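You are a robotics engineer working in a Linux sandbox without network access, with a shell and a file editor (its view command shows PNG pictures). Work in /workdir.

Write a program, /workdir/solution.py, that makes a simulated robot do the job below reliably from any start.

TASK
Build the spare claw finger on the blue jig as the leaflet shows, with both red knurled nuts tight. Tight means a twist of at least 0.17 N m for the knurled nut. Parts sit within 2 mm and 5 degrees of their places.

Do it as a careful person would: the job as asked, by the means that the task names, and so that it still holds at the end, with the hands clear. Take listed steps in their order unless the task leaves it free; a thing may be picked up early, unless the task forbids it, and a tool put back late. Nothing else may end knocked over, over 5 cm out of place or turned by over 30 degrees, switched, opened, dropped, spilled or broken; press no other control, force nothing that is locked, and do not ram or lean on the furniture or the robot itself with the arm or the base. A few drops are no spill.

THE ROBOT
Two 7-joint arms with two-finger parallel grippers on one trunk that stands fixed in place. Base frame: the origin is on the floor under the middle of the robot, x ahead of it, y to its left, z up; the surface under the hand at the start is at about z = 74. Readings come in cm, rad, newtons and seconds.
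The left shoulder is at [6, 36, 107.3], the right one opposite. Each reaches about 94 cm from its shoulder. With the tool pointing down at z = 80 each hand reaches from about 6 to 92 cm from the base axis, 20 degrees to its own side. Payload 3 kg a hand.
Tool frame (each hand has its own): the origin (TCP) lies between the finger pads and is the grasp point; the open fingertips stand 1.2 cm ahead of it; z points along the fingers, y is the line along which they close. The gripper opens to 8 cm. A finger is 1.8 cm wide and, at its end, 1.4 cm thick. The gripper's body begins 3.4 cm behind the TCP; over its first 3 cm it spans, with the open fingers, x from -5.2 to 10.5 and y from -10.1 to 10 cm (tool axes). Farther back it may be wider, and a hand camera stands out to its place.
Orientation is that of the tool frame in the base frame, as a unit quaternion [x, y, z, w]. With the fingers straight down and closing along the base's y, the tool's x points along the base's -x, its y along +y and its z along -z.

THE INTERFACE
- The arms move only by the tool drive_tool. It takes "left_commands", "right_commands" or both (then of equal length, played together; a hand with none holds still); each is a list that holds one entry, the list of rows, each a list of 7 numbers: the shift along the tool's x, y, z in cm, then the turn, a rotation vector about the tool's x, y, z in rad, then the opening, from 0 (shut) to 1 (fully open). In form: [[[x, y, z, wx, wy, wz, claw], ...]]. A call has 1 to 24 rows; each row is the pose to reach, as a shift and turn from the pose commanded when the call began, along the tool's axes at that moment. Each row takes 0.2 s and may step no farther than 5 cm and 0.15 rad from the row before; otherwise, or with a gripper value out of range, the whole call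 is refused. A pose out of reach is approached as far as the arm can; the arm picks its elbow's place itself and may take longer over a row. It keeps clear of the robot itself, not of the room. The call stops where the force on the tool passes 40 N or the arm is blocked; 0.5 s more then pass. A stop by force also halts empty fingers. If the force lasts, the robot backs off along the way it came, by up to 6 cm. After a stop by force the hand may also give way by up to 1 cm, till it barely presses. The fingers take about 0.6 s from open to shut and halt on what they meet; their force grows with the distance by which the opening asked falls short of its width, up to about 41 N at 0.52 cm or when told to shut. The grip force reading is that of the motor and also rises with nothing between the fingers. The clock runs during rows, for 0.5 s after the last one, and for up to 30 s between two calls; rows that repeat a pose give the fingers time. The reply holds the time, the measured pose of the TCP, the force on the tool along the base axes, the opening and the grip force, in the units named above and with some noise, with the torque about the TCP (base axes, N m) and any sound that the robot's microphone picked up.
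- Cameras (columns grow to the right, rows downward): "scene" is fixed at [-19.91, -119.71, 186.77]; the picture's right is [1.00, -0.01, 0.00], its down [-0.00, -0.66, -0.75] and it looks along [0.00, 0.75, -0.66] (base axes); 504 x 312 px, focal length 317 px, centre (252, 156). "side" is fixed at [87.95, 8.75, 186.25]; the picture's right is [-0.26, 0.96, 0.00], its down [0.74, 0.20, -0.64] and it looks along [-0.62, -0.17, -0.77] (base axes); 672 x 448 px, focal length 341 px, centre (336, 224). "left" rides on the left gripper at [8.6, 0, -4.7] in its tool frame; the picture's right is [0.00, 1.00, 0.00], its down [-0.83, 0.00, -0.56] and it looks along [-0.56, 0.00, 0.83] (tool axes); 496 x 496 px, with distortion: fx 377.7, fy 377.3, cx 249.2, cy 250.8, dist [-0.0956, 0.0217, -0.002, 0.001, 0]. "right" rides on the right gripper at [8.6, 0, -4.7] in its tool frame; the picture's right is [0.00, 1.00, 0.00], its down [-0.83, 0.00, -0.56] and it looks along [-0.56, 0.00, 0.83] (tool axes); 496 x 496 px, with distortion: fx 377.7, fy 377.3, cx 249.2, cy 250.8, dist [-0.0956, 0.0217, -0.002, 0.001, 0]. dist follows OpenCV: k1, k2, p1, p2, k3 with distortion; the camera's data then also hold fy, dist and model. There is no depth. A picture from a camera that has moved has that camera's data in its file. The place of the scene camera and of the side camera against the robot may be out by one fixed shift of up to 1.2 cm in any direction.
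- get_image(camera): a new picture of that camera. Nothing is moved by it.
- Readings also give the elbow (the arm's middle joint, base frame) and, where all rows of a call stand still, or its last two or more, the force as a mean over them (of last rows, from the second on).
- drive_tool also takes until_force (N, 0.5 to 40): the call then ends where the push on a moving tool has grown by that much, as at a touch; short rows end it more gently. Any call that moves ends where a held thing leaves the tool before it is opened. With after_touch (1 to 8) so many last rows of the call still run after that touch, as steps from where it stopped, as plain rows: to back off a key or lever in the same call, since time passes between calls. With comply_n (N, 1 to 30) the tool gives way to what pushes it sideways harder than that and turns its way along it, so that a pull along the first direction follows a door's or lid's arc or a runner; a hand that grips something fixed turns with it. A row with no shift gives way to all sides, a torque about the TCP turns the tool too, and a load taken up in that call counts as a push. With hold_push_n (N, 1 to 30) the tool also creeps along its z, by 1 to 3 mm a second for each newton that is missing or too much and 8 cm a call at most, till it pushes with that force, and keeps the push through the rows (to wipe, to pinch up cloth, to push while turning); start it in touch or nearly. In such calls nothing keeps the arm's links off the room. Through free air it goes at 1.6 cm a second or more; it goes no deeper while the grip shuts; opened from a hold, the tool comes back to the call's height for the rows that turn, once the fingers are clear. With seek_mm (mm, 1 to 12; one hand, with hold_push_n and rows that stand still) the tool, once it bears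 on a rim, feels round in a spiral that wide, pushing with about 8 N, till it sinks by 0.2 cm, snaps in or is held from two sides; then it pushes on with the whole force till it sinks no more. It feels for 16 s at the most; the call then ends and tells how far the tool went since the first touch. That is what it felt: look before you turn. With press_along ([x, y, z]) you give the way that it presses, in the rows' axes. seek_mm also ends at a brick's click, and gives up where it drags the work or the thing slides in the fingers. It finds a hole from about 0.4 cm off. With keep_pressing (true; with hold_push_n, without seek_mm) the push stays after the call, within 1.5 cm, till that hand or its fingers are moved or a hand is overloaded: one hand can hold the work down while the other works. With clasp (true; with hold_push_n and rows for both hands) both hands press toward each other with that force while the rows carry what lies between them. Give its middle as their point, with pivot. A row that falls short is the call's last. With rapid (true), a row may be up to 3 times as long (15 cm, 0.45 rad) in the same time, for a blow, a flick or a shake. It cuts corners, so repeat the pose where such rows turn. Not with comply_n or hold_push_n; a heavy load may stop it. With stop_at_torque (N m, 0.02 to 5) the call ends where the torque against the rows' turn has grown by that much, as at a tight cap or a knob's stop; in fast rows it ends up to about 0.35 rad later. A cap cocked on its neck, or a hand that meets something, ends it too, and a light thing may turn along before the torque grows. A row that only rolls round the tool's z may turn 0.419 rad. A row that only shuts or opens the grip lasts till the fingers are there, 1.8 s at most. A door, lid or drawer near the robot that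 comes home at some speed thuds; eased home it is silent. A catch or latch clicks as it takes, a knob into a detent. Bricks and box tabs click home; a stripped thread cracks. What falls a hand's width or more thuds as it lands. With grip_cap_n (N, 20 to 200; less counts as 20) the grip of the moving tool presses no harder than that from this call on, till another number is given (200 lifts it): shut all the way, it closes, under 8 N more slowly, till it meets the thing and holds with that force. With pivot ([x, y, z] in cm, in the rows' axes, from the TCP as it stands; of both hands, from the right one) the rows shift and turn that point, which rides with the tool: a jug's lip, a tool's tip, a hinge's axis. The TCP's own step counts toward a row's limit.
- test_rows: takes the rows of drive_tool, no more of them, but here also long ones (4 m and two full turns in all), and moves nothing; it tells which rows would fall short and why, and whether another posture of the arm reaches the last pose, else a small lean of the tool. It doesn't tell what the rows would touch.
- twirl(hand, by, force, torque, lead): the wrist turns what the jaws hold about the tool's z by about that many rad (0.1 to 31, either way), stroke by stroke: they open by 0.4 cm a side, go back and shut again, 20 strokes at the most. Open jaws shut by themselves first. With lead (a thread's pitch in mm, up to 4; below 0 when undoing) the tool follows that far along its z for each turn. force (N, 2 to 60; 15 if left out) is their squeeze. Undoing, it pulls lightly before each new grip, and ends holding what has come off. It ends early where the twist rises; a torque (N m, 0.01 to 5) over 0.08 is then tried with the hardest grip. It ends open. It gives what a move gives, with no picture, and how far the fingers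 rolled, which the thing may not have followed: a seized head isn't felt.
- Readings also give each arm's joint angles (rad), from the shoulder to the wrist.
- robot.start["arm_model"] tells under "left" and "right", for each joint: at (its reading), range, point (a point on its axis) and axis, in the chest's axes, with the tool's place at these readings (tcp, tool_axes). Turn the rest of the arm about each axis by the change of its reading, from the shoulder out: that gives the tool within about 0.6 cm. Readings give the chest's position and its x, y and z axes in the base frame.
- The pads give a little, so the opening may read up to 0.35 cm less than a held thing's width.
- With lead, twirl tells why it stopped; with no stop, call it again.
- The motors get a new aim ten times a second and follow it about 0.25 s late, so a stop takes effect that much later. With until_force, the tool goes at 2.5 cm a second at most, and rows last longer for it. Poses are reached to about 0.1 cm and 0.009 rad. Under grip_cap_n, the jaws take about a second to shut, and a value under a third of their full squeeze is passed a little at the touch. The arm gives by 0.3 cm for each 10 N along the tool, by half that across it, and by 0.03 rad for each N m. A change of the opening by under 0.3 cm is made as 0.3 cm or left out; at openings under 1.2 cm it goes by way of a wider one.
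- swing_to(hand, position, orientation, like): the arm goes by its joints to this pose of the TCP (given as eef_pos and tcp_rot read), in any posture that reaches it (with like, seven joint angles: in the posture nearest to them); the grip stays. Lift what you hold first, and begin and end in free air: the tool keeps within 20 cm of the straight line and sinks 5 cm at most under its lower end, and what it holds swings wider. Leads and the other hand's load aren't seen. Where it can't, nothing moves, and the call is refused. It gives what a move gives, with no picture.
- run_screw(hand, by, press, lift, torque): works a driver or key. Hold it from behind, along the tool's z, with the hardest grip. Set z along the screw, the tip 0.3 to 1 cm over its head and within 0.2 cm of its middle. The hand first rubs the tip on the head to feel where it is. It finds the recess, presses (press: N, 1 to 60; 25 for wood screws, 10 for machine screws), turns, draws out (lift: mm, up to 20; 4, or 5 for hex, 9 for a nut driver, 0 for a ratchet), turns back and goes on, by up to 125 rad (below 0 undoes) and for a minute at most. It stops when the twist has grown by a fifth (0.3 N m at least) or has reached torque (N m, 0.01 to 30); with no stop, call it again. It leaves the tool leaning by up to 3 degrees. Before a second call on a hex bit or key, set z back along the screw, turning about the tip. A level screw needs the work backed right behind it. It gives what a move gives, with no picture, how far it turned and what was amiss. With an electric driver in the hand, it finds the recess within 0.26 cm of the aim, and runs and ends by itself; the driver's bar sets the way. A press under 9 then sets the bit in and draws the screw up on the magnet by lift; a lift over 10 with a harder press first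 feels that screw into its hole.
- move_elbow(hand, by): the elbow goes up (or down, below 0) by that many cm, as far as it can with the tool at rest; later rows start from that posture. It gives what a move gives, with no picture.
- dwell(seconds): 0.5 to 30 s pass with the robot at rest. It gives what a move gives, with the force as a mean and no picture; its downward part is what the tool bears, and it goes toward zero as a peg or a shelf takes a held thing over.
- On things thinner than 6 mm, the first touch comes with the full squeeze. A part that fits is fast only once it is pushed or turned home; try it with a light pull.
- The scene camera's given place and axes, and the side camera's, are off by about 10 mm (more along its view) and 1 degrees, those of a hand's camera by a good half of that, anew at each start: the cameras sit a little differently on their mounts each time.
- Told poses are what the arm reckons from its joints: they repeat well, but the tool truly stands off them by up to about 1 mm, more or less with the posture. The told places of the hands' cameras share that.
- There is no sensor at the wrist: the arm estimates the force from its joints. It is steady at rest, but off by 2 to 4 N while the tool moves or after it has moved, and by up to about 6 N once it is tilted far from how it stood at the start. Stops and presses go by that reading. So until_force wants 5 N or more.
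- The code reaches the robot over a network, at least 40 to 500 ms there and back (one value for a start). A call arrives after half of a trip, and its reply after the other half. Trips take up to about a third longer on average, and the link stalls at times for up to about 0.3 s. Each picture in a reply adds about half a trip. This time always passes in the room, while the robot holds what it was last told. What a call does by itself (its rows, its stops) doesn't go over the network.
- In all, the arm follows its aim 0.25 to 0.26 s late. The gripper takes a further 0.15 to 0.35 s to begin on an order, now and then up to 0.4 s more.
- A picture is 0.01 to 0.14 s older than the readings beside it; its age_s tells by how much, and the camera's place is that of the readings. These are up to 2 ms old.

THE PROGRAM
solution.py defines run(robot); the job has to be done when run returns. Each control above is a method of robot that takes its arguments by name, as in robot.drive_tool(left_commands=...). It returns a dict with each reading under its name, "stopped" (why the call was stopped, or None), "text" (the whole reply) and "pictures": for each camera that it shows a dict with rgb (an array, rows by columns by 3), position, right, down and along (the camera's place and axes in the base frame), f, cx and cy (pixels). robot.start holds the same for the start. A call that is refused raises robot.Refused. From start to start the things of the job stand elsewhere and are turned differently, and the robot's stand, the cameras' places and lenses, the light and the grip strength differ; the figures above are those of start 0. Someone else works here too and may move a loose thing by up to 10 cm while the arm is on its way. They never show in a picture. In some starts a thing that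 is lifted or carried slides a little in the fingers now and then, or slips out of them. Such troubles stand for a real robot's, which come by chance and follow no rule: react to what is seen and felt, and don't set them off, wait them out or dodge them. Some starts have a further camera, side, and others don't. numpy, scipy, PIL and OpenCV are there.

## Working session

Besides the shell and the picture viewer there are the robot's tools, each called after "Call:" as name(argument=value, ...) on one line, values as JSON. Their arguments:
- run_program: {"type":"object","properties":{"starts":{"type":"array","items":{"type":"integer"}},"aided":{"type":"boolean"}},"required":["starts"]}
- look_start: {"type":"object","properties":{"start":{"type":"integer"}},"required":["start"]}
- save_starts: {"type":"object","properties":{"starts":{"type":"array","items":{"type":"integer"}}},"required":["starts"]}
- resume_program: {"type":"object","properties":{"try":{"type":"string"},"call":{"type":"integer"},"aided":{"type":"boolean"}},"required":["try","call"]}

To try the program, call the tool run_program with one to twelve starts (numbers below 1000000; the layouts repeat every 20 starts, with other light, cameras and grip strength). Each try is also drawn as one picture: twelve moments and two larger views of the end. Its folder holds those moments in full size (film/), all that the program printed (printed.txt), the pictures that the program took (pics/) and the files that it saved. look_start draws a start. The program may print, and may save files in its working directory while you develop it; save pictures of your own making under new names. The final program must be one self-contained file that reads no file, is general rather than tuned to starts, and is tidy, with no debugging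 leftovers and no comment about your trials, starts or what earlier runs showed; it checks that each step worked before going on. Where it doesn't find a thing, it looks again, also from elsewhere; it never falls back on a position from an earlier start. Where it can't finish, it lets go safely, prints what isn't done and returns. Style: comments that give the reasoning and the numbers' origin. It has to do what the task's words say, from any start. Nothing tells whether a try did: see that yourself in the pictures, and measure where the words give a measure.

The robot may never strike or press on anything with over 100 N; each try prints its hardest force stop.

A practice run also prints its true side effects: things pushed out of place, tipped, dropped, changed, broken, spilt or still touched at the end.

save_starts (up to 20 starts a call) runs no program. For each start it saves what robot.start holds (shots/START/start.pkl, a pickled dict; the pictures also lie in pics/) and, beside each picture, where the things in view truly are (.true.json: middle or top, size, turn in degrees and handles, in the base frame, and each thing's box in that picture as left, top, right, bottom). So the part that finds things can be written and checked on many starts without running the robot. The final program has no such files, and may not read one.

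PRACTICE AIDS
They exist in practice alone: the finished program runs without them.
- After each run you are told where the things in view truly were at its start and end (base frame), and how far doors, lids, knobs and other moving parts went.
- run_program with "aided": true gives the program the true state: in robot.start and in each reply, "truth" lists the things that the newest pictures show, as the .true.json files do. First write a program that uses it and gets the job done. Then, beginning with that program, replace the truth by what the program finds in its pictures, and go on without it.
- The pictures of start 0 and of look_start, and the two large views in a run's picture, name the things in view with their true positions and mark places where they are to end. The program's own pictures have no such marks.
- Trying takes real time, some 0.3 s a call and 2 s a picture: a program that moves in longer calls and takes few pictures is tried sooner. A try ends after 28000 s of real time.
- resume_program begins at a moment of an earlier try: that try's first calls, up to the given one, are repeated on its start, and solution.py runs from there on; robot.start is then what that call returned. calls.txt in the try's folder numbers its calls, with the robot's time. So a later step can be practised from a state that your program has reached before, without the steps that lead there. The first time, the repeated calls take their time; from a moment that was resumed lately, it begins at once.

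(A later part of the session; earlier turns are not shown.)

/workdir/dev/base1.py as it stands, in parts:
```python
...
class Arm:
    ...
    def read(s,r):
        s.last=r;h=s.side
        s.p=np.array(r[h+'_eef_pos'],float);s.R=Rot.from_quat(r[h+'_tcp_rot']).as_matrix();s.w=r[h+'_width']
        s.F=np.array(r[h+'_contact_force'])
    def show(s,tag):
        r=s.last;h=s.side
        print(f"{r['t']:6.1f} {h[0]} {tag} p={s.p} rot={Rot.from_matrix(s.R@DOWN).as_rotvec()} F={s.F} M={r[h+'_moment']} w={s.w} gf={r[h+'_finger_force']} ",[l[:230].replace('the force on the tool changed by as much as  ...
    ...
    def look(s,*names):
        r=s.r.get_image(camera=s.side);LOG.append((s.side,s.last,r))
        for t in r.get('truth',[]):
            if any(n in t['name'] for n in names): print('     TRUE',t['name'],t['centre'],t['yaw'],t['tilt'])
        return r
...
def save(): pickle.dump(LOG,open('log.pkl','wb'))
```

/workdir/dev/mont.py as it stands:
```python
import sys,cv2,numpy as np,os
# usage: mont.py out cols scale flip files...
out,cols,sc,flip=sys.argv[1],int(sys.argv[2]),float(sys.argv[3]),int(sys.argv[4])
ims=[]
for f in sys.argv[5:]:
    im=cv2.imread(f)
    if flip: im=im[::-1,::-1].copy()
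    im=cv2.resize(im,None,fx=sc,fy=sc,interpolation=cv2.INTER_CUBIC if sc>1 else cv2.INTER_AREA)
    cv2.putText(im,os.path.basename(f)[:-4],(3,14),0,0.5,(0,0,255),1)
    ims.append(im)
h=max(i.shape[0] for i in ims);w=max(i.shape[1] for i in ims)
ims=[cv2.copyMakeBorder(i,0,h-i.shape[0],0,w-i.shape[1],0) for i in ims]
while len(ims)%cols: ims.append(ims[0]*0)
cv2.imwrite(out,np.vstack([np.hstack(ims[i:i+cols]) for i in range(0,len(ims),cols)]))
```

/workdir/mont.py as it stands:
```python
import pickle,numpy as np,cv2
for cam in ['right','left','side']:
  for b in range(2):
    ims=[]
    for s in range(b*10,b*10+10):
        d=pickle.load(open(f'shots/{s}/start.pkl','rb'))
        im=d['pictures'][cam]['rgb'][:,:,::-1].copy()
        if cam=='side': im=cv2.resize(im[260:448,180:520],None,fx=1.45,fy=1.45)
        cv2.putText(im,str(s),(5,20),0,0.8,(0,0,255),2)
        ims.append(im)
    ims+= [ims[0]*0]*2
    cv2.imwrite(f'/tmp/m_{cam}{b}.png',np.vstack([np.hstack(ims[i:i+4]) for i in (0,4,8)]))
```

```bash
cd /workdir; cd runs/008_start16; grep -v "plate board\|bolt board" printed.txt | head -64 | cut -c1-220; cd pics;  python3 ../../../dev/mont.py /tmp/a.png 6 0.65 0 $(ls *.png | tail -24)
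```

```text
     TRUE pivot bushing [58.2, -5.7, 74.8] -180.0 90
 110.3 r at p=[58.17 -6.81 75.37] rot=[0.    0.002 1.571] F=[ 0.3 -0.1  2.4] M=[0.04, 0.09, 0.29] w=2.81 gf=0.1  
     TRUE pivot bushing [58.2, -5.7, 74.8] -180.0 90
 111.6 r grip p=[58.18 -6.82 75.38] rot=[0.002 0.002 1.571] F=[ 0.4 -0.2  2.6] M=[0.04, 0.09, 0.29] w=1.48 gf=33.9  
     TRUE pivot bushing [58.1, -5.6, 84.7] -178.0 90
 116.3 r H p=[45.05  2.96 86.04] rot=[ 0.612 -0.615  1.481] F=[ 0.7 -1.3  1.4] M=[-0.09, -0.05, 0.12] w=1.48 gf=33.9  
[-0.501, 0.846, 1.124, 2.478, 0.068, -0.101, -1.316]
     TRUE pivot bushing [45.0, 4.2, 86.5] 150.0 45
     TRUE pivot bushing [45.0, 4.2, 86.5] 150.0 45
     TRUE pivot bushing [45.0, 4.2, 86.5] 150.0 45
 125.7 l B at p=[45.14  5.01 87.38] rot=[-0.613 -0.618 -1.485] F=[ 0.9 -0.9  2.1] M=[0.61, -0.11, 0.0] w=2.7 gf=0.1  
[0.85, 0.201, -0.291, 2.463, 1.606, 0.691, -2.426]
     TRUE pivot bushing [45.0, 4.2, 86.5] 150.0 45
 127.3 l B grip p=[45.05  5.   87.37] rot=[-0.61  -0.619 -1.476] F=[-1.3 -1.3  2.5] M=[0.5, -0.06, 0.02] w=1.51 gf=33.9  
 127.3 r A p=[45.1   2.95 86.02] rot=[ 0.61  -0.617  1.478] F=[ 3.6 -1.4  1.3] M=[-0.21, -0.13, 0.28] w=1.48 gf=34.3  
     TRUE pivot bushing [45.1, 4.2, 86.5] 150.0 45
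 128.6 r A open p=[45.04  3.01 86.03] rot=[ 0.615 -0.613  1.487] F=[ 0.3 -1.7  2.3] M=[0.03, 0.0, 0.29] w=2.78 gf=0.1  
     TRUE pivot bushing [45.1, 4.3, 86.4] 149.0 45
     TRUE pivot bushing [45.1, 4.2, 86.4] 149.0 45
 138.5 l hover p=[51.68 15.45 79.77] rot=[-0.002 -0.002 -0.789] F=[-1.2  0.1  1.7] M=[0.15, 0.08, 0.14] w=1.51 gf=34.4  
     TRUE pivot bushing [51.6, 15.5, 78.6] -175.0 1
 141.7 l down p=[51.76 15.5  79.01] rot=[-0.002 -0.002 -0.789] F=[ 0.  -0.1  1.8] M=[0.15, 0.22, -0.03] w=1.51 gf=34.1  ['stopped in row 13 (left hand): TOUCH']
     TRUE pivot bushing [51.7, 15.5, 77.8] -175.0 0
 142.8 l open p=[51.76 15.5  79.01] rot=[-0.002 -0.002 -0.789] F=[ 0.1 -0.2  1.8] M=[0.16, 0.22, -0.03] w=2.81 gf=0.0  
     TRUE pivot bushing [51.7, 15.5, 77.8] -175.0 0
 153.1 r at p=[ 45.31 -28.58  76.18] rot=[0.004 0.002 1.574] F=[ 0.  -0.3  0.9] M=[-0.08, -0.12, 0.18] w=2.78 gf=0.2  
 154.3 r grip p=[ 45.31 -28.58  76.19] rot=[0.004 0.002 1.574] F=[ 0.  -0.2  0.9] M=[-0.09, -0.13, 0.17] w=1.22 gf=34.3  
 161.0 r hover p=[54.24 -0.44 82.61] rot=[-0.004 -0.004 -0.004] F=[-1.6 -0.7  1.2] M=[0.11, -0.18, 0.19] w=1.22 gf=33.9  
     TRUE hex bolt [54.3, -0.6, 78.0] -90.0 0
     TRUE black spacer [54.5, 12.7, 77.8] -93.0 0
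     TRUE hex bolt [54.5, 12.7, 78.0] 150.0 0
     TRUE black spacer [54.2, -0.4, 81.4] -92.0 1
 163.7 r down p=[54.34 -0.47 82.1 ] rot=[-0.004 -0.004 -0.004] F=[-1.6 -0.1  1.5] M=[-0.08, -0.23, 0.25] w=1.22 gf=33.8  ['stopped in row 10 (right hand): TOUCH']
 167.5 r down p=[54.28 -0.5  79.13] rot=[-0.006 -0.006 -0.006] F=[ 1.  -1.7  3.4] M=[-0.21, -0.2, 0.36] w=1.22 gf=33.9  
 168.7 r open p=[54.24 -0.44 79.13] rot=[-0.004 -0.004 -0.006] F=[-1.1 -0.2  2.1] M=[-0.11, -0.19, 0.17] w=2.81 gf=0.0  
     TRUE hex bolt [54.3, -0.6, 78.0] -90.0 0
     TRUE black spacer [54.5, 12.7, 77.8] -93.0 0
     TRUE hex bolt [54.5, 12.7, 78.0] 150.0 0
     TRUE black spacer [54.3, -0.6, 77.8] -92.0 0
 177.3 r at p=[ 47.54 -12.16  77.21] rot=[ 0.002 -0.006  0.002] F=[ 0.3 -0.2  1.6] M=[-0.1, -0.01, 0.25] w=3.6 gf=0.1  
 178.3 r grip p=[ 47.55 -12.15  77.26] rot=[-0.004  0.002  0.002] F=[-0.1  0.1  1.5] M=[-0.21, -0.17, 0.15] w=2.09 gf=34.3  
 183.9 r hover p=[51.9   0.23 79.31] rot=[0.004 0.    0.   ] F=[-0.6 -1.8  0.3] M=[0.08, -0.14, 0.14] w=2.09 gf=33.7  
     TRUE grip roller [51.8, 0.3, 78.5] 159.0 0
 186.3 r down p=[51.91  0.26 78.91] rot=[0.004 0.    0.   ] F=[ 0.2 -1.5  0.6] M=[-0.04, 0.04, 0.23] w=2.09 gf=33.8  ['stopped in row 9 (right hand): TOUCH']
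     TRUE grip roller [51.8, 0.3, 78.1] 159.0 0
 187.4 r open p=[51.9   0.26 78.91] rot=[0.004 0.    0.   ] F=[ 0.2 -1.2  0.3] M=[-0.03, 0.04, 0.23] w=3.6 gf=0.0  
     TRUE grip roller [51.9, 0.1, 77.8] 159.0 0
 200.0 l at p=[44.78 29.81 76.72] rot=[ 0.007 -0.004 -1.54 ] F=[-0.6 -0.3  0.6] M=[0.26, 0.18, 0.09] w=3.6 gf=0.0  
 201.2 l grip p=[44.81 29.82 76.71] rot=[ 0.007 -0.004 -1.54 ] F=[-0.7  0.7  0.9] M=[0.17, 0.23, 0.15] w=1.8 gf=33.9  
 206.0 l hover p=[54.72  6.02 80.76] rot=[-0.     0.004 -1.574] F=[-0.9 -1.2  1.1] M=[0.32, -0.04, -0.02] w=1.8 gf=34.5  
     TRUE hex bolt [54.3, -0.6, 78.0] -90.0 0
     TRUE finger plate [53.0, 7.4, 80.4] -90.0 1
     TRUE hex bolt [54.5, 12.7, 78.0] 150.0 0
     TRUE finger plate [53.0, 7.4, 76.6] -90.0 0
 209.8 l down p=[54.8   6.03 79.43] rot=[-0.002  0.002 -1.574] F=[-0.5  0.5  1.4] M=[0.0, -0.05, -0.14] w=1.8 gf=34.1  ['stopped in row 15 (left hand): TOUCH']
     TRUE hex bolt [54.3, -0.6, 78.0] -90.0 0
     TRUE finger plate [53.0, 7.4, 79.0] -90.0 1
     TRUE hex bolt [54.5, 12.7, 78.0] 150.0 0
     TRUE finger plate [53.0, 7.4, 76.6] -90.0 0
     TRUE pivot bushing [51.8, 15.6, 77.8] -175.0 0
     TRUE grip roller [51.9, 0.1, 77.8] 159.0 0
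 211.1 l open p=[54.8   6.03 79.43] rot=[-0.002  0.002 -1.574] F=[-0.4  0.4  1.3] M=[0.05, -0.04, -0.16] w=3.6 gf=0.0  
     TRUE hex bolt [54.3, -0.6, 78.0] -90.0 0
     TRUE finger plate [53.0, 7.4, 79.0] -90.0 0
```

View /tmp/a.png

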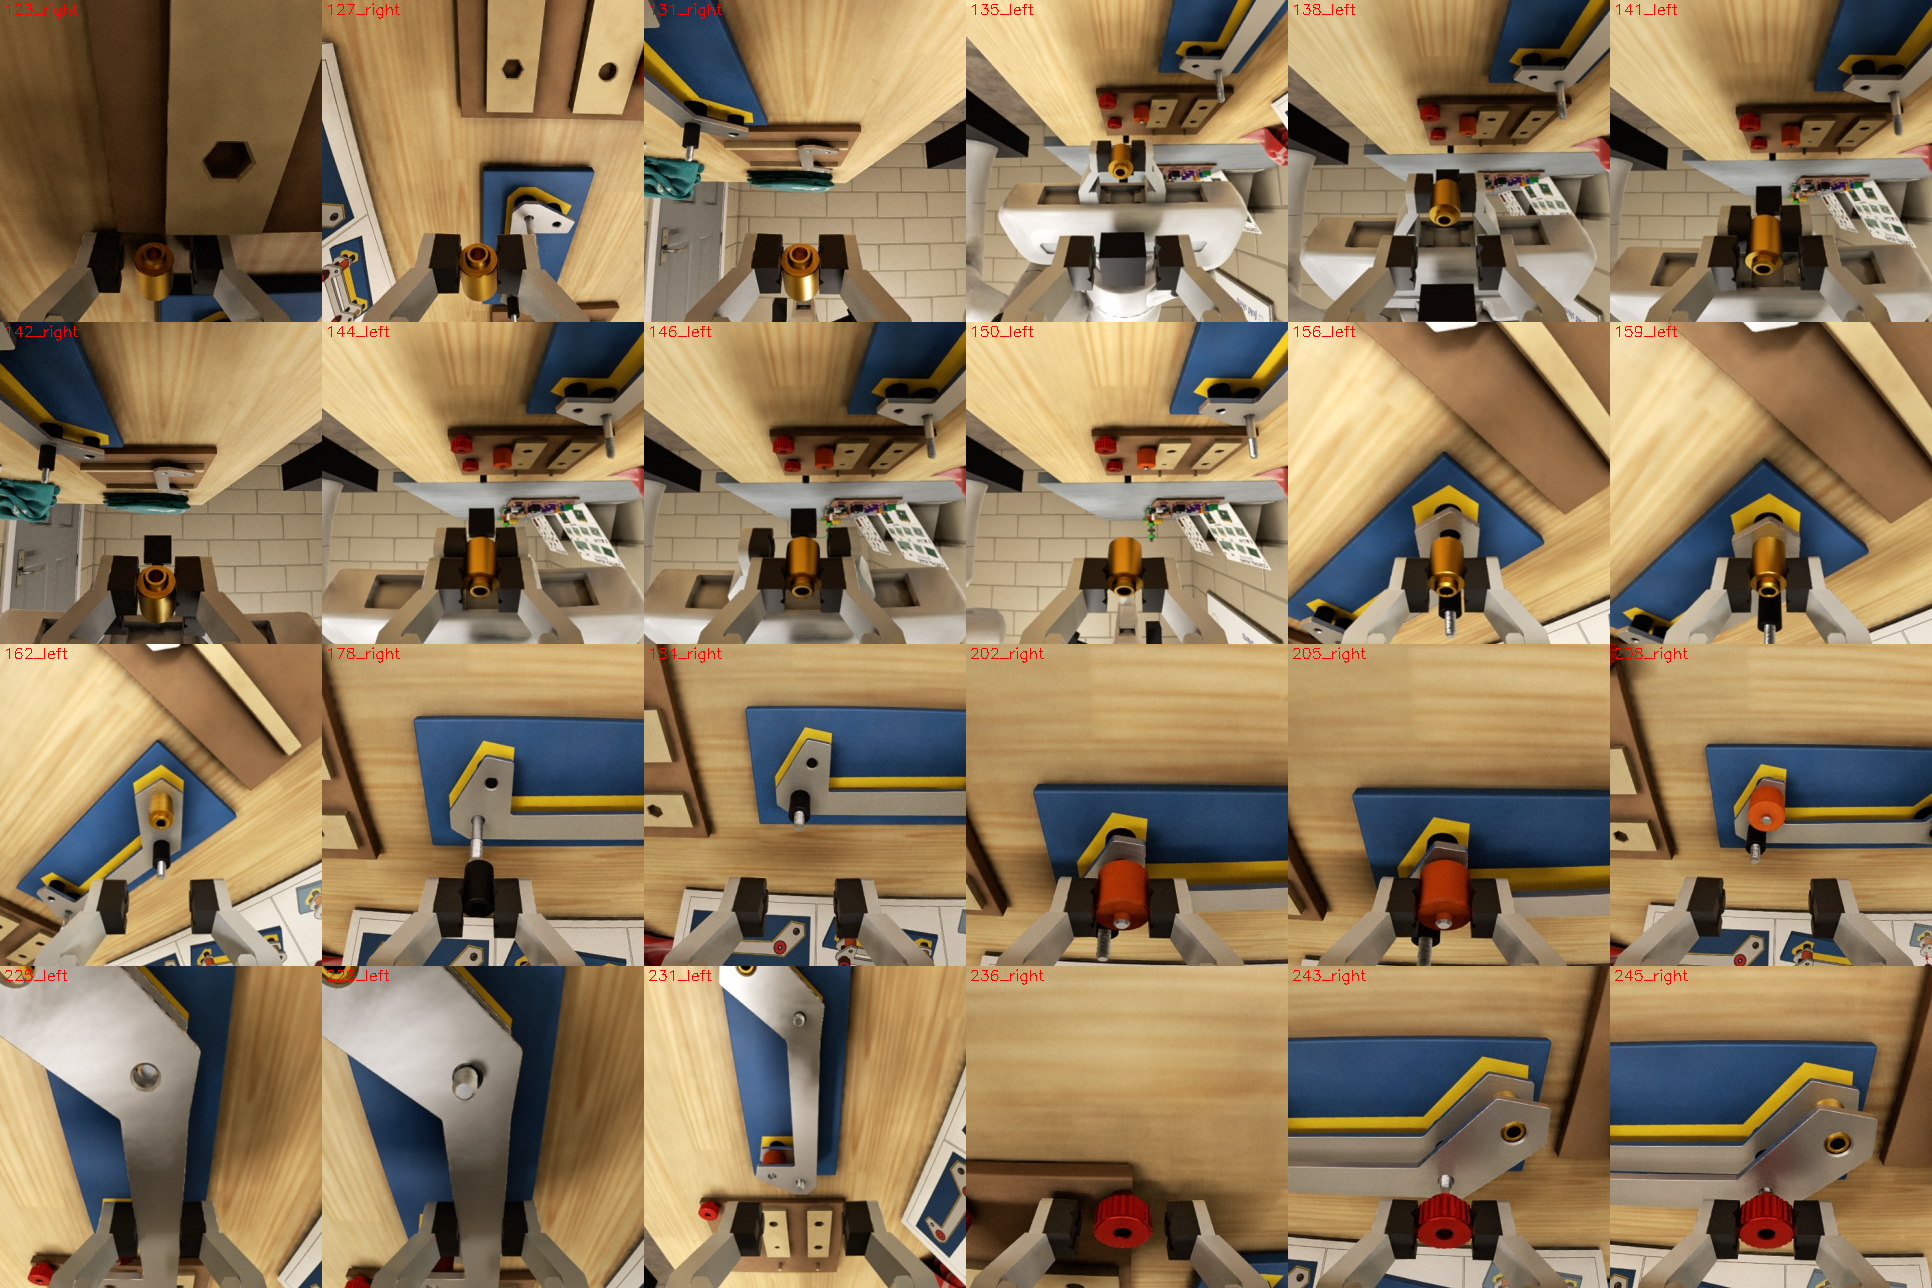

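```bash
cd /workdir; ls; ls dev runs; cat dev/base1.py; tail -5 runs/008_start16/calls.txt
```

```text
dev
dump.py
mont.py
pics
runs
shots
solution.py
start0
dev:
base0.py
base1.py
mont.py
t1.py
t2.py
t3.py
vis0.py

runs:
002_start0
003_start3
004_start3
005_start3
006_start16
007_start16
008_start16
import numpy as np, cv2, pickle, time
from scipy.spatial.transform import Rotation as Rot
np.set_printoptions(suppress=True,precision=3,linewidth=200)
DOWN=np.diag([-1.,1,-1])
def Rz(a): return Rot.from_rotvec([0,0,a]).as_matrix()
def Ry(a): return Rot.from_rotvec([0,a,0]).as_matrix()
def Rx(a): return Rot.from_rotvec([a,0,0]).as_matrix()
LOG=[]
class Arm:
    def __init__(s,robot,side):
        s.r=robot;s.side=side;s.read(robot.start);s.g=s.w/8
    def read(s,r):
        s.last=r;h=s.side
        s.p=np.array(r[h+'_eef_pos'],float);s.R=Rot.from_quat(r[h+'_tcp_rot']).as_matrix();s.w=r[h+'_width']
        s.F=np.array(r[h+'_contact_force'])
    def show(s,tag):
        r=s.last;h=s.side
        print(f"{r['t']:6.1f} {h[0]} {tag} p={s.p} rot={Rot.from_matrix(s.R@DOWN).as_rotvec()} F={s.F} M={r[h+'_moment']} w={s.w} gf={r[h+'_finger_force']} ",[l[:230].replace('the force on the tool changed by as much as was asked; the commanded pose now lies on the row\'s line, as far along as the tool got','TOUCH') for l in r['text'].split('\n') if not l.startswith(('left_','right_','t:','chest')) and 'joints allow' not in l and 'stops so far' not in l] or '')
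    def move(s,p=None,R=None,g=None,step=4.,hold=0,tag=None,**kw):
        p=s.p if p is None else np.array(p,float);R=s.R if R is None else R
        if g is not None: s.g=g
        d=s.R.T@(p-s.p);w=Rot.from_matrix(s.R.T@R).as_rotvec()
        n=int(max(1,np.ceil(np.linalg.norm(d)/step),np.ceil(np.linalg.norm(w)/0.14)))
        rows=[[*map(float,d*(i+1)/n),*map(float,w*(i+1)/n),s.g] for i in range(n)]
        rows+= [rows[-1]]*hold
        s.read(s.r.drive_tool(**{s.side+'_commands':[rows[:24]]},**kw))
        if tag: s.show(tag)
    def fine(s,p,R=None,tag=None):
        R=s.R if R is None else R
        for i in range(4):
            e=np.array(p)-s.p;w=Rot.from_matrix(R@s.R.T).as_rotvec()
            if abs(e).max()<.06 and abs(w).max()<.0055: break
            s.move(p,R)
        if tag:s.show(tag)
    def grip(s,g,tag=None,**kw):
        s.g=g;s.read(s.r.drive_tool(**{s.side+'_commands':[[[0,0,0,0,0,0,g]]]},**kw))
        if tag:s.show(tag)
    def look(s,*names):
        r=s.r.get_image(camera=s.side);LOG.append((s.side,s.last,r))
        for t in r.get('truth',[]):
            if any(n in t['name'] for n in names): print('     TRUE',t['name'],t['centre'],t['yaw'],t['tilt'])
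        return r
CAMP=np.array([8.6,0,-4.7]); CAMR=np.array([[0,1,0],[-0.827,0,-0.562],[-0.562,0,0.827]]).T
def view(A,T,yaw,pitch,dist,*names):
    Rm=Rz(yaw)@Ry(pitch)@DOWN
    A.move(np.array(T)-Rm@CAMR[:,2]*dist-Rm@CAMP,Rm);return A.look(*names)
def save(): pickle.dump(LOG,open('log.pkl','wb'))
208 223.7 s drive_tool
209 224.4 s drive_tool
210 224.5 s get_image
211 227.7 s drive_tool
212 227.7 s get_image
```

```bash
cd /workdir; cat solution.py | sed -n '/^def run/,$p' | head -150; cat dev/vis0.py; cat dump.py
```

```text
def run(robot):
    L=Arm(robot,'left');R=Arm(robot,'right')
    J=np.array([53.5,7,0]);G=np.array([1.26,-1.0,0])
    Y=Rz(np.pi/2)@DOWN
    # bushing: lying along y; vertical pick, top end towards the box side (+y)
    B=np.array([58.2,-5.7,74.8])
    R.move([58,-5,86],Y,g=.33);p=B+[0,-1.1,.55];R.fine(p+[0,0,4],Y);R.look('bush')
    R.move(p,step=.3,until_force=6,tag='at');R.look('bush');R.grip(0,'grip');R.move(p+[0,0,10]);R.look('bush')
    H=np.array([45,3,86.]);RA=Rz(np.pi/2)@Ry(-np.pi/4)@DOWN;RB=Rz(-np.pi/2)@Ry(-np.pi/4)@DOWN
    R.move(H,RA);R.fine(H,RA,'H');print(R.last['right_joint angles']);R.look('bush')
    c=R.p+R.R@[-1.1,0,.55];u=-R.R[:,0]
    L.move([45,22,95],Rz(-np.pi/2)@DOWN,g=.33);L.move(c+u*8,RB);L.look('bush');L.fine(c+u*4,RB);L.look('bush')
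    L.move(c+u*1.25,step=.3,until_force=6,tag='B at');print(L.last['left_joint angles']);L.look('bush');R.look()
    L.grip(0,'B grip');R.read(L.last);R.show('A');L.look('bush');R.grip(.35,'A open');L.look('bush')
    R.move(R.p-R.R[:,2]*5);R.move([45,-25,95],DOWN);L.look('bush')
    S=J+[-1.8,8.5,0]
    L.move(S+[0,0,86],Rz(-np.pi/4)@DOWN);L.fine(S+[0,0,79.8],Rz(-np.pi/4)@DOWN,'hover');L.look('bush')
    L.move(L.p-[0,0,1.2],step=.1,until_force=6,tag='down');L.look('bush')
    L.grip(.35,'open');L.move(L.p+[0,0,6]);L.look('bush');L.move([45,38,95],DOWN)
    (x,y),S,off=(45.3,-28.6),J+[.8,-7.6,0],[0,.15,0]
    R.move([x,y,84],Y,g=.35);R.fine([x,y,78.5],Y);R.fine([x,y,76.2],Y,'at')
    R.grip(0,'grip');R.move([x,y,85]);R.move(S+[0,0,85],DOWN);R.fine(S+off+[0,0,82.6],DOWN,'hover');R.look('spacer','hex')
    R.move(R.p-[0,0,1.2],step=.1,until_force=6,tag='down')
    R.move(R.p-[0,0,3.0],step=.2,until_force=6,tag='down')
    R.grip(.35,'open');R.move(R.p+[0,0,6]);R.look('spacer','hex')
    x,y=47.5,-12.1;S=J+[-1.6,-6.9,0];off=[0,.12,0]
    R.move([x,y,84],DOWN,g=.45);R.fine([x,y,80],DOWN);R.fine([x,y,77.2],DOWN,'at')
    R.grip(0,'grip');R.move([x,y,85]);R.move(S+[0,0,85],DOWN);R.fine(S+off+[0,0,79.3],DOWN,'hover');R.look('roller')
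    R.move(R.p-[0,0,1.2],step=.1,until_force=6,tag='down');R.look('roller')
    R.grip(.45,'open');R.move(R.p+[0,0,6]);R.look('roller');R.move([45,-25,95],DOWN)
    a=np.radians(2);P=np.array([43.0,31.2,0])+Rz(a)@(G-[-.5,.4,0])
    Rp=Rz(a-np.pi/2)@DOWN
    L.move(P+[0,0,84],Rp,g=.45);L.fine(P+[0,0,80],Rp);L.fine(P+[0,0,76.75],Rp,'at')
    L.grip(0,'grip');L.move(P+[0,0,84])
    Rp=Rz(-np.pi/2)@DOWN
    L.move(J+G+[0,0,84],Rp);L.fine(J+G+[0,0,80.8],Rp,'hover');L.look('finger plate','hex')
    L.move(L.p-[0,0,1.8],step=.1,until_force=6,tag='down');L.look('finger plate','hex','roller','bush')
    L.grip(.45,'open');L.move(L.p+[0,0,9]);L.look('finger plate','hex','roller','bush')
    L.move([45,38,95],DOWN)
    x,y=43.0,-8.9;S=J+[1.0,5.7,0]
    R.move([x,y,84],DOWN,g=.45);R.fine([x,y,80],DOWN);R.fine([x,y,76.75],DOWN,'at');R.look('nut')
    R.grip(0,'grip');R.move([x,y,85]);R.move(S+[0,0,85],DOWN);R.fine(S+[0,0,82.1],DOWN,'hover');R.look('nut')
    R.move(R.p-[0,0,1.2],step=.1,until_force=6,tag='down');R.look('nut')
    save()
import numpy as np, cv2, pickle
from scipy.spatial.transform import Rotation as Rot
from scipy.optimize import least_squares
np.set_printoptions(suppress=True,linewidth=200,precision=3)
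def rv(w): return Rot.from_rotvec(w).as_matrix()
def proj(P,c,R,K):
    q=(P-c)@R; x=q[...,0]/q[...,2];y=q[...,1]/q[...,2];r=x*x+y*y
    fx,fy,cx,cy,k1,k2,p1,p2=K
    s=1+k1*r+k2*r*r
    return np.stack([fx*(x*s+2*p1*x*y+p2*(r+2*x*x))+cx,fy*(y*s+p1*(r+2*y*y)+2*p2*x*y)+cy],-1)
def Kof(p): return np.array([p['f'],p['fy'],p['cx'],p['cy'],*p['dist'][:4]])
def pose(p):
    R=np.array([p['right'],p['down'],p['along']]).T
    u,_,v=np.linalg.svd(R);return np.array(p['position']),u@v
def samp(img,uv):
    s=uv.shape[:-1]
    m=uv.reshape(-1,uv.shape[-2],2).astype(np.float32)
    o=cv2.remap(img,m[...,0],m[...,1],cv2.INTER_LINEAR,borderMode=cv2.BORDER_REPLICATE)
    return o.reshape(s+img.shape[2:])
def ortho(p,c,R,x0,x1,y0,y1,z,ppc):
    xs=np.arange(x0,x1,1/ppc);ys=np.arange(y0,y1,1/ppc)
    X,Y=np.meshgrid(xs,ys,indexing='ij')
    uv=proj(np.stack([X,Y,X*0+z],-1),c,R,Kof(p)).astype(np.float32)
    return cv2.remap(p['rgb'],uv[...,0],uv[...,1],cv2.INTER_CUBIC)
def edges(F,uv,n,k):
    t=np.arange(-k-1.5,k+1.51,0.5)
    pr=samp(F,uv[:,None]+n[:,None]*t[None,:,None])
    g=pr[:,:-2]-pr[:,2:];tt=t[1:-1]
    i=np.argmax(g[:,2:-2],1)+2
    w=np.clip(g-0.25*g[np.arange(len(g)),i][:,None],0,None)*(np.abs(tt[None]-tt[i][:,None])<=2)
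    return (w*tt).sum(1)/(w.sum(1)+1e-9),g[np.arange(len(g)),i]
def circle_sil(ctr,r,z0,z1,c,n=24):
    # silhouette points and outward normals of an upright cylinder seen from c (from above)
    a=np.linspace(0,2*np.pi,n,endpoint=False);N=np.stack([np.cos(a),np.sin(a),a*0],1)
    facing=(N[:,:2]@(c[:2]-ctr))>r
    return N,facing
import json,glob,pickle,sys
for s in range(20):
    T={}
    for f in glob.glob(f'shots/{s}/pics/*.true.json'):
        for t in json.load(open(f))['things']:
            T[(t['name'],tuple(t['centre']))]=t
    d=pickle.load(open(f'shots/{s}/start.pkl','rb'))
    print('== start',s,d['left_eef_pos'],d['right_eef_pos'],list(d['pictures']), d['chest position'])
    for k in sorted(T):
        t=T[k]
        print('   ',t['name'],t['centre'],t.get('size'),t.get('yaw'),t.get('tilt'),t.get('foot_top_z'))
```

```bash
cd /workdir; cp dev/base1.py solution.py; cat >> solution.py <<'EOF'
def run(robot):
    R=Arm(robot,'right') if 'right_eef_pos' in robot.start else None
    if R is None:
        robot.start=robot.dwell(seconds=0.5)
        R=Arm(robot,'right')
    R.g=0
    J=np.array([53.5,7,0])
    def tw(**kw):
        r=robot.twirl(hand='right',**kw);R.read(r);R.show('twirl %s'%kw);print(r['text']);print([k for k in r]);R.look('nut','hex');print(R.last['right_joint angles'])
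    tw(by=6.0,force=15,torque=0.25,lead=1.0)
    tw(by=31.0,force=15,torque=0.25,lead=1.0)
    tw(by=31.0,force=15,torque=0.25,lead=1.0)
    save()
EOF
python - <<'EOF'
import re
s=open('/workdir/solution.py').read()
s=s.replace("""    R=Arm(robot,'right') if 'right_eef_pos' in robot.start else None
    if R is None:
        robot.start=robot.dwell(seconds=0.5)
        R=Arm(robot,'right')
""","""    st=robot.dwell(seconds=0.5)
    class X: start=st
    R=Arm(X,'right');R.r=robot
""")
open('/workdir/solution.py','w').write(s)
EOF
```

```text
(no output)
```

Call:
resume_program(try="runs/008_start16", call=212, aided=true)

```text
start 16: the program ran to its end; ended at 380 s after 7 calls; force stops 0; side effects: none; picture: runs/009_start16/film.png
truly, at the start (base frame, cm): hex bolt middle [59.4, -14.6, 77.1], turned -118.0 degrees; finger plate middle [43.0, 31.2, 76.3], turned -88.0 degrees; black spacer middle [61.3, -28.0, 75.0], turned -94.0 degrees; hex bolt middle [57.1, -22.1, 77.1], turned 171.0 degrees; finger plate middle [51.4, 31.4, 76.3], turned -88.0 degrees; black spacer middle [45.3, -28.6, 75.0], turned -1.0 degrees; pivot bushing middle [58.2, -5.7, 74.8], turned -180.0 degrees; grip roller middle [47.5, -12.1, 76.4], turned 159.0 degrees; knurled nut middle [43.0, -8.9, 75.8], turned -166.0 degrees; knurled nut middle [43.5, -16.9, 75.8], turned -19.0 degrees; plate board middle [47.3, 30.9, 75.0], turned -88.0 degrees; finger jig middle [53.5, 7.0, 75.2], turned -90.0 degrees; bolt board middle [50.5, -17.5, 75.1], turned -90.0 degrees; claw finger leaflet middle [78.1, 7.1, 87.3], turned -93.0 degrees; team t-shirt middle [78.5, 45.8, 76.6], its own corners (two of the hem, then the upper outer ends) [[84.0, 48.1, 74.6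], [81.4, 43.4, 74.2], [77.6, 49.2, 74.1], [78.7, 31.2, 74.7]], the middle of its top edge [74.5, 42.0, 74.2], 20% lying open
truly, at the end (base frame, cm): finger plate middle [53.0, 7.4, 79.0], turned -90.0 degrees; black spacer middle [54.5, 12.7, 77.8], turned -93.0 degrees; finger plate middle [53.0, 7.4, 76.6], turned -90.0 degrees; black spacer middle [54.3, -0.6, 77.8], turned -92.0 degrees; pivot bushing middle [51.7, 15.5, 77.8], turned -175.0 degrees; grip roller middle [51.9, 0.1, 77.8], turned 159.0 degrees; knurled nut middle [54.5, 12.7, 79.9], turned -155.0 degrees; knurled nut middle [43.5, -16.9, 75.8], turned -19.0 degrees; finger jig middle [53.5, 7.0, 75.2], turned -90.0 degrees; plate board middle [47.3, 30.9, 75.0], turned -88.0 degrees; claw finger leaflet middle [78.1, 7.1, 87.3], turned -93.0 degrees; bolt board middle [50.5, -17.5, 75.1], turned -90.0 degrees; folded team t-shirt middle [49.0, 62.7, 77.1], turned -89.0 degrees; folded team t-shirt middle [49.8, 63.2, 75.0], turned -91.0 degrees; team t-shirt middle [78.5, 45.8, 76.6], its own corners (two of the hem, then the upper outer ends) [[84.0, 48.1, 74.6], [81.4, 43.4, 74.2], [77.6, 49.2, 74.1], [78.7, 31.2, 74.7]], the middle of its top edge [74.5, 42.0, 74.2], 20% lying open
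ight_moment: [0.1, 0.07, 0.07]
right_width: 3.54
right_finger_force: 0.0
right_joint angles: [-1.503, -1.288, 1.958, 1.55, 1.267, 1.206, 1.658]
right_elbow: [11.5, -4.29, 113.1]
chest position: [0.0, -0.0, 107.3]
chest axes: [[1.0, 0.0, 0.0], [0.0, 1.0, 0.0], [0.0, 0.0, 1.0]]
fingers rolled: 17.453
strokes: 7
['stopped', 'text', 't', 'left_eef_pos', 'left_tcp_rot', 'left_contact_force', 'left_mean force', 'left_moment', 'left_width', 'left_finger_force', 'left_joint angles', 'left_elbow', 'right_eef_pos', 'right_tcp_rot', 'right_contact_force', 'right_mean force', 'right_moment', 'right_width', 'right_finger_force', 'right_joint angles', 'right_elbow', 'chest position', 'chest axes', 'fingers rolled', 'strokes', 'truth', 'pictures']
     TRUE knurled nut [54.5, 12.7, 80.2] -11.0 0
     TRUE knurled nut [43.5, -16.9, 75.8] -19.0 0
[-1.503, -1.288, 1.958, 1.55, 1.267, 1.206, 1.658]
 379.5 r twirl {'by': 31.0, 'force': 15, 'torque': 0.25, 'lead': 1.0} p=[54.5  12.76 81.06] rot=[ 0.015  0.002 -1.455] F=[ 0.7 -0.9  0.8] M=[0.08, -0.1, 0.22] w=3.51 gf=0.1  ['fingers rolled: 15.708', 'strokes: 6']
t: 379.5
left_eef_pos: [44.96, 37.94, 94.96]
left_tcp_rot: [-0.001, 1.0, 0.0, 0.002]
left_contact_force: [-2.6, -1.4, 0.1]
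left_mean force: [-2.58, -1.45, 0.13]
left_moment: [0.52, -0.03, 0.02]
left_width: 3.6
left_finger_force: 0.1
left_joint angles: [1.07, -0.637, -1.178, 2.674, -0.773, 0.906, 0.517]
left_elbow: [4.89, 53.91, 134.63]
right_eef_pos: [54.5, 12.76, 81.06]
right_tcp_rot: [0.665, 0.747, 0.007, -0.001]
right_contact_force: [0.7, -0.9, 0.8]
right_mean force: [0.74, -0.92, 0.8]
right_moment: [0.08, -0.1, 0.22]
right_width: 3.51
right_finger_force: 0.1
right_joint angles: [-1.496, -1.292, 1.955, 1.555, 1.276, 1.197, 1.653]
right_elbow: [11.3, -4.3, 113.01]
chest position: [0.0, -0.0, 107.3]
chest axes: [[1.0, 0.0, 0.0], [0.0, 1.0, 0.0], [0.0, 0.0, 1.0]]
fingers rolled: 15.708
strokes: 6
['stopped', 'text', 't', 'left_eef_pos', 'left_tcp_rot', 'left_contact_force', 'left_mean force', 'left_moment', 'left_width', 'left_finger_force', 'left_joint angles', 'left_elbow', 'right_eef_pos', 'right_tcp_rot', 'right_contact_force', 'right_mean force', 'right_moment', 'right_width', 'right_finger_force', 'right_joint angles', 'right_elbow', 'chest position', 'chest axes', 'fingers rolled', 'strokes', 'truth', 'pictures']
     TRUE knurled nut [54.5, 12.7, 79.9] -155.0 0
     TRUE knurled nut [43.5, -16.9, 75.8] -19.0 0
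[-1.496, -1.292, 1.955, 1.555, 1.276, 1.197, 1.653]
```

```bash
cd /workdir; grep -v '^left_\|^right_\|^chest\|^\[.stopped' runs/009_start16/printed.txt; cat runs/009_start16/calls.txt | tail
```

```text
 256.0 r twirl {'by': 6.0, 'force': 15, 'torque': 0.25, 'lead': 1.0} p=[54.43 12.71 81.33] rot=[0.014 0.    0.285] F=[ 0.  -0.5 -0.1] M=[0.04, 0.06, 0.16] w=3.54 gf=0.1  ['fingers rolled: 6.004', 'strokes: 3']
t: 256.0
fingers rolled: 6.004
strokes: 3
     TRUE hex bolt [54.5, 12.7, 78.0] 148.0 0
     TRUE knurled nut [54.5, 12.7, 80.4] -130.0 0
     TRUE knurled nut [43.5, -16.9, 75.8] -19.0 0
[-1.583, -1.124, 2.135, 1.571, 1.072, 1.068, -0.037]
 319.4 r twirl {'by': 31.0, 'force': 15, 'torque': 0.25, 'lead': 1.0} p=[54.52 12.71 81.14] rot=[ 0.007  0.007 -1.458] F=[ 0.2 -1.1  1.2] M=[0.1, 0.07, 0.07] w=3.54 gf=0.0  ['fingers rolled: 17.453', 'strokes: 7']
t: 319.4
fingers rolled: 17.453
strokes: 7
     TRUE knurled nut [54.5, 12.7, 80.2] -11.0 0
     TRUE knurled nut [43.5, -16.9, 75.8] -19.0 0
[-1.503, -1.288, 1.958, 1.55, 1.267, 1.206, 1.658]
 379.5 r twirl {'by': 31.0, 'force': 15, 'torque': 0.25, 'lead': 1.0} p=[54.5  12.76 81.06] rot=[ 0.015  0.002 -1.455] F=[ 0.7 -0.9  0.8] M=[0.08, -0.1, 0.22] w=3.51 gf=0.1  ['fingers rolled: 15.708', 'strokes: 6']
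t: 379.5
fingers rolled: 15.708
strokes: 6
     TRUE knurled nut [54.5, 12.7, 79.9] -155.0 0
     TRUE knurled nut [43.5, -16.9, 75.8] -19.0 0
[-1.496, -1.292, 1.955, 1.555, 1.276, 1.197, 1.653]
210 224.5 s get_image
211 227.7 s drive_tool
212 227.7 s get_image
213 228.9 s dwell
214 256.0 s twirl
215 256.1 s get_image
216 319.4 s twirl
217 319.5 s get_image
218 379.5 s twirl
219 379.6 s get_image
```

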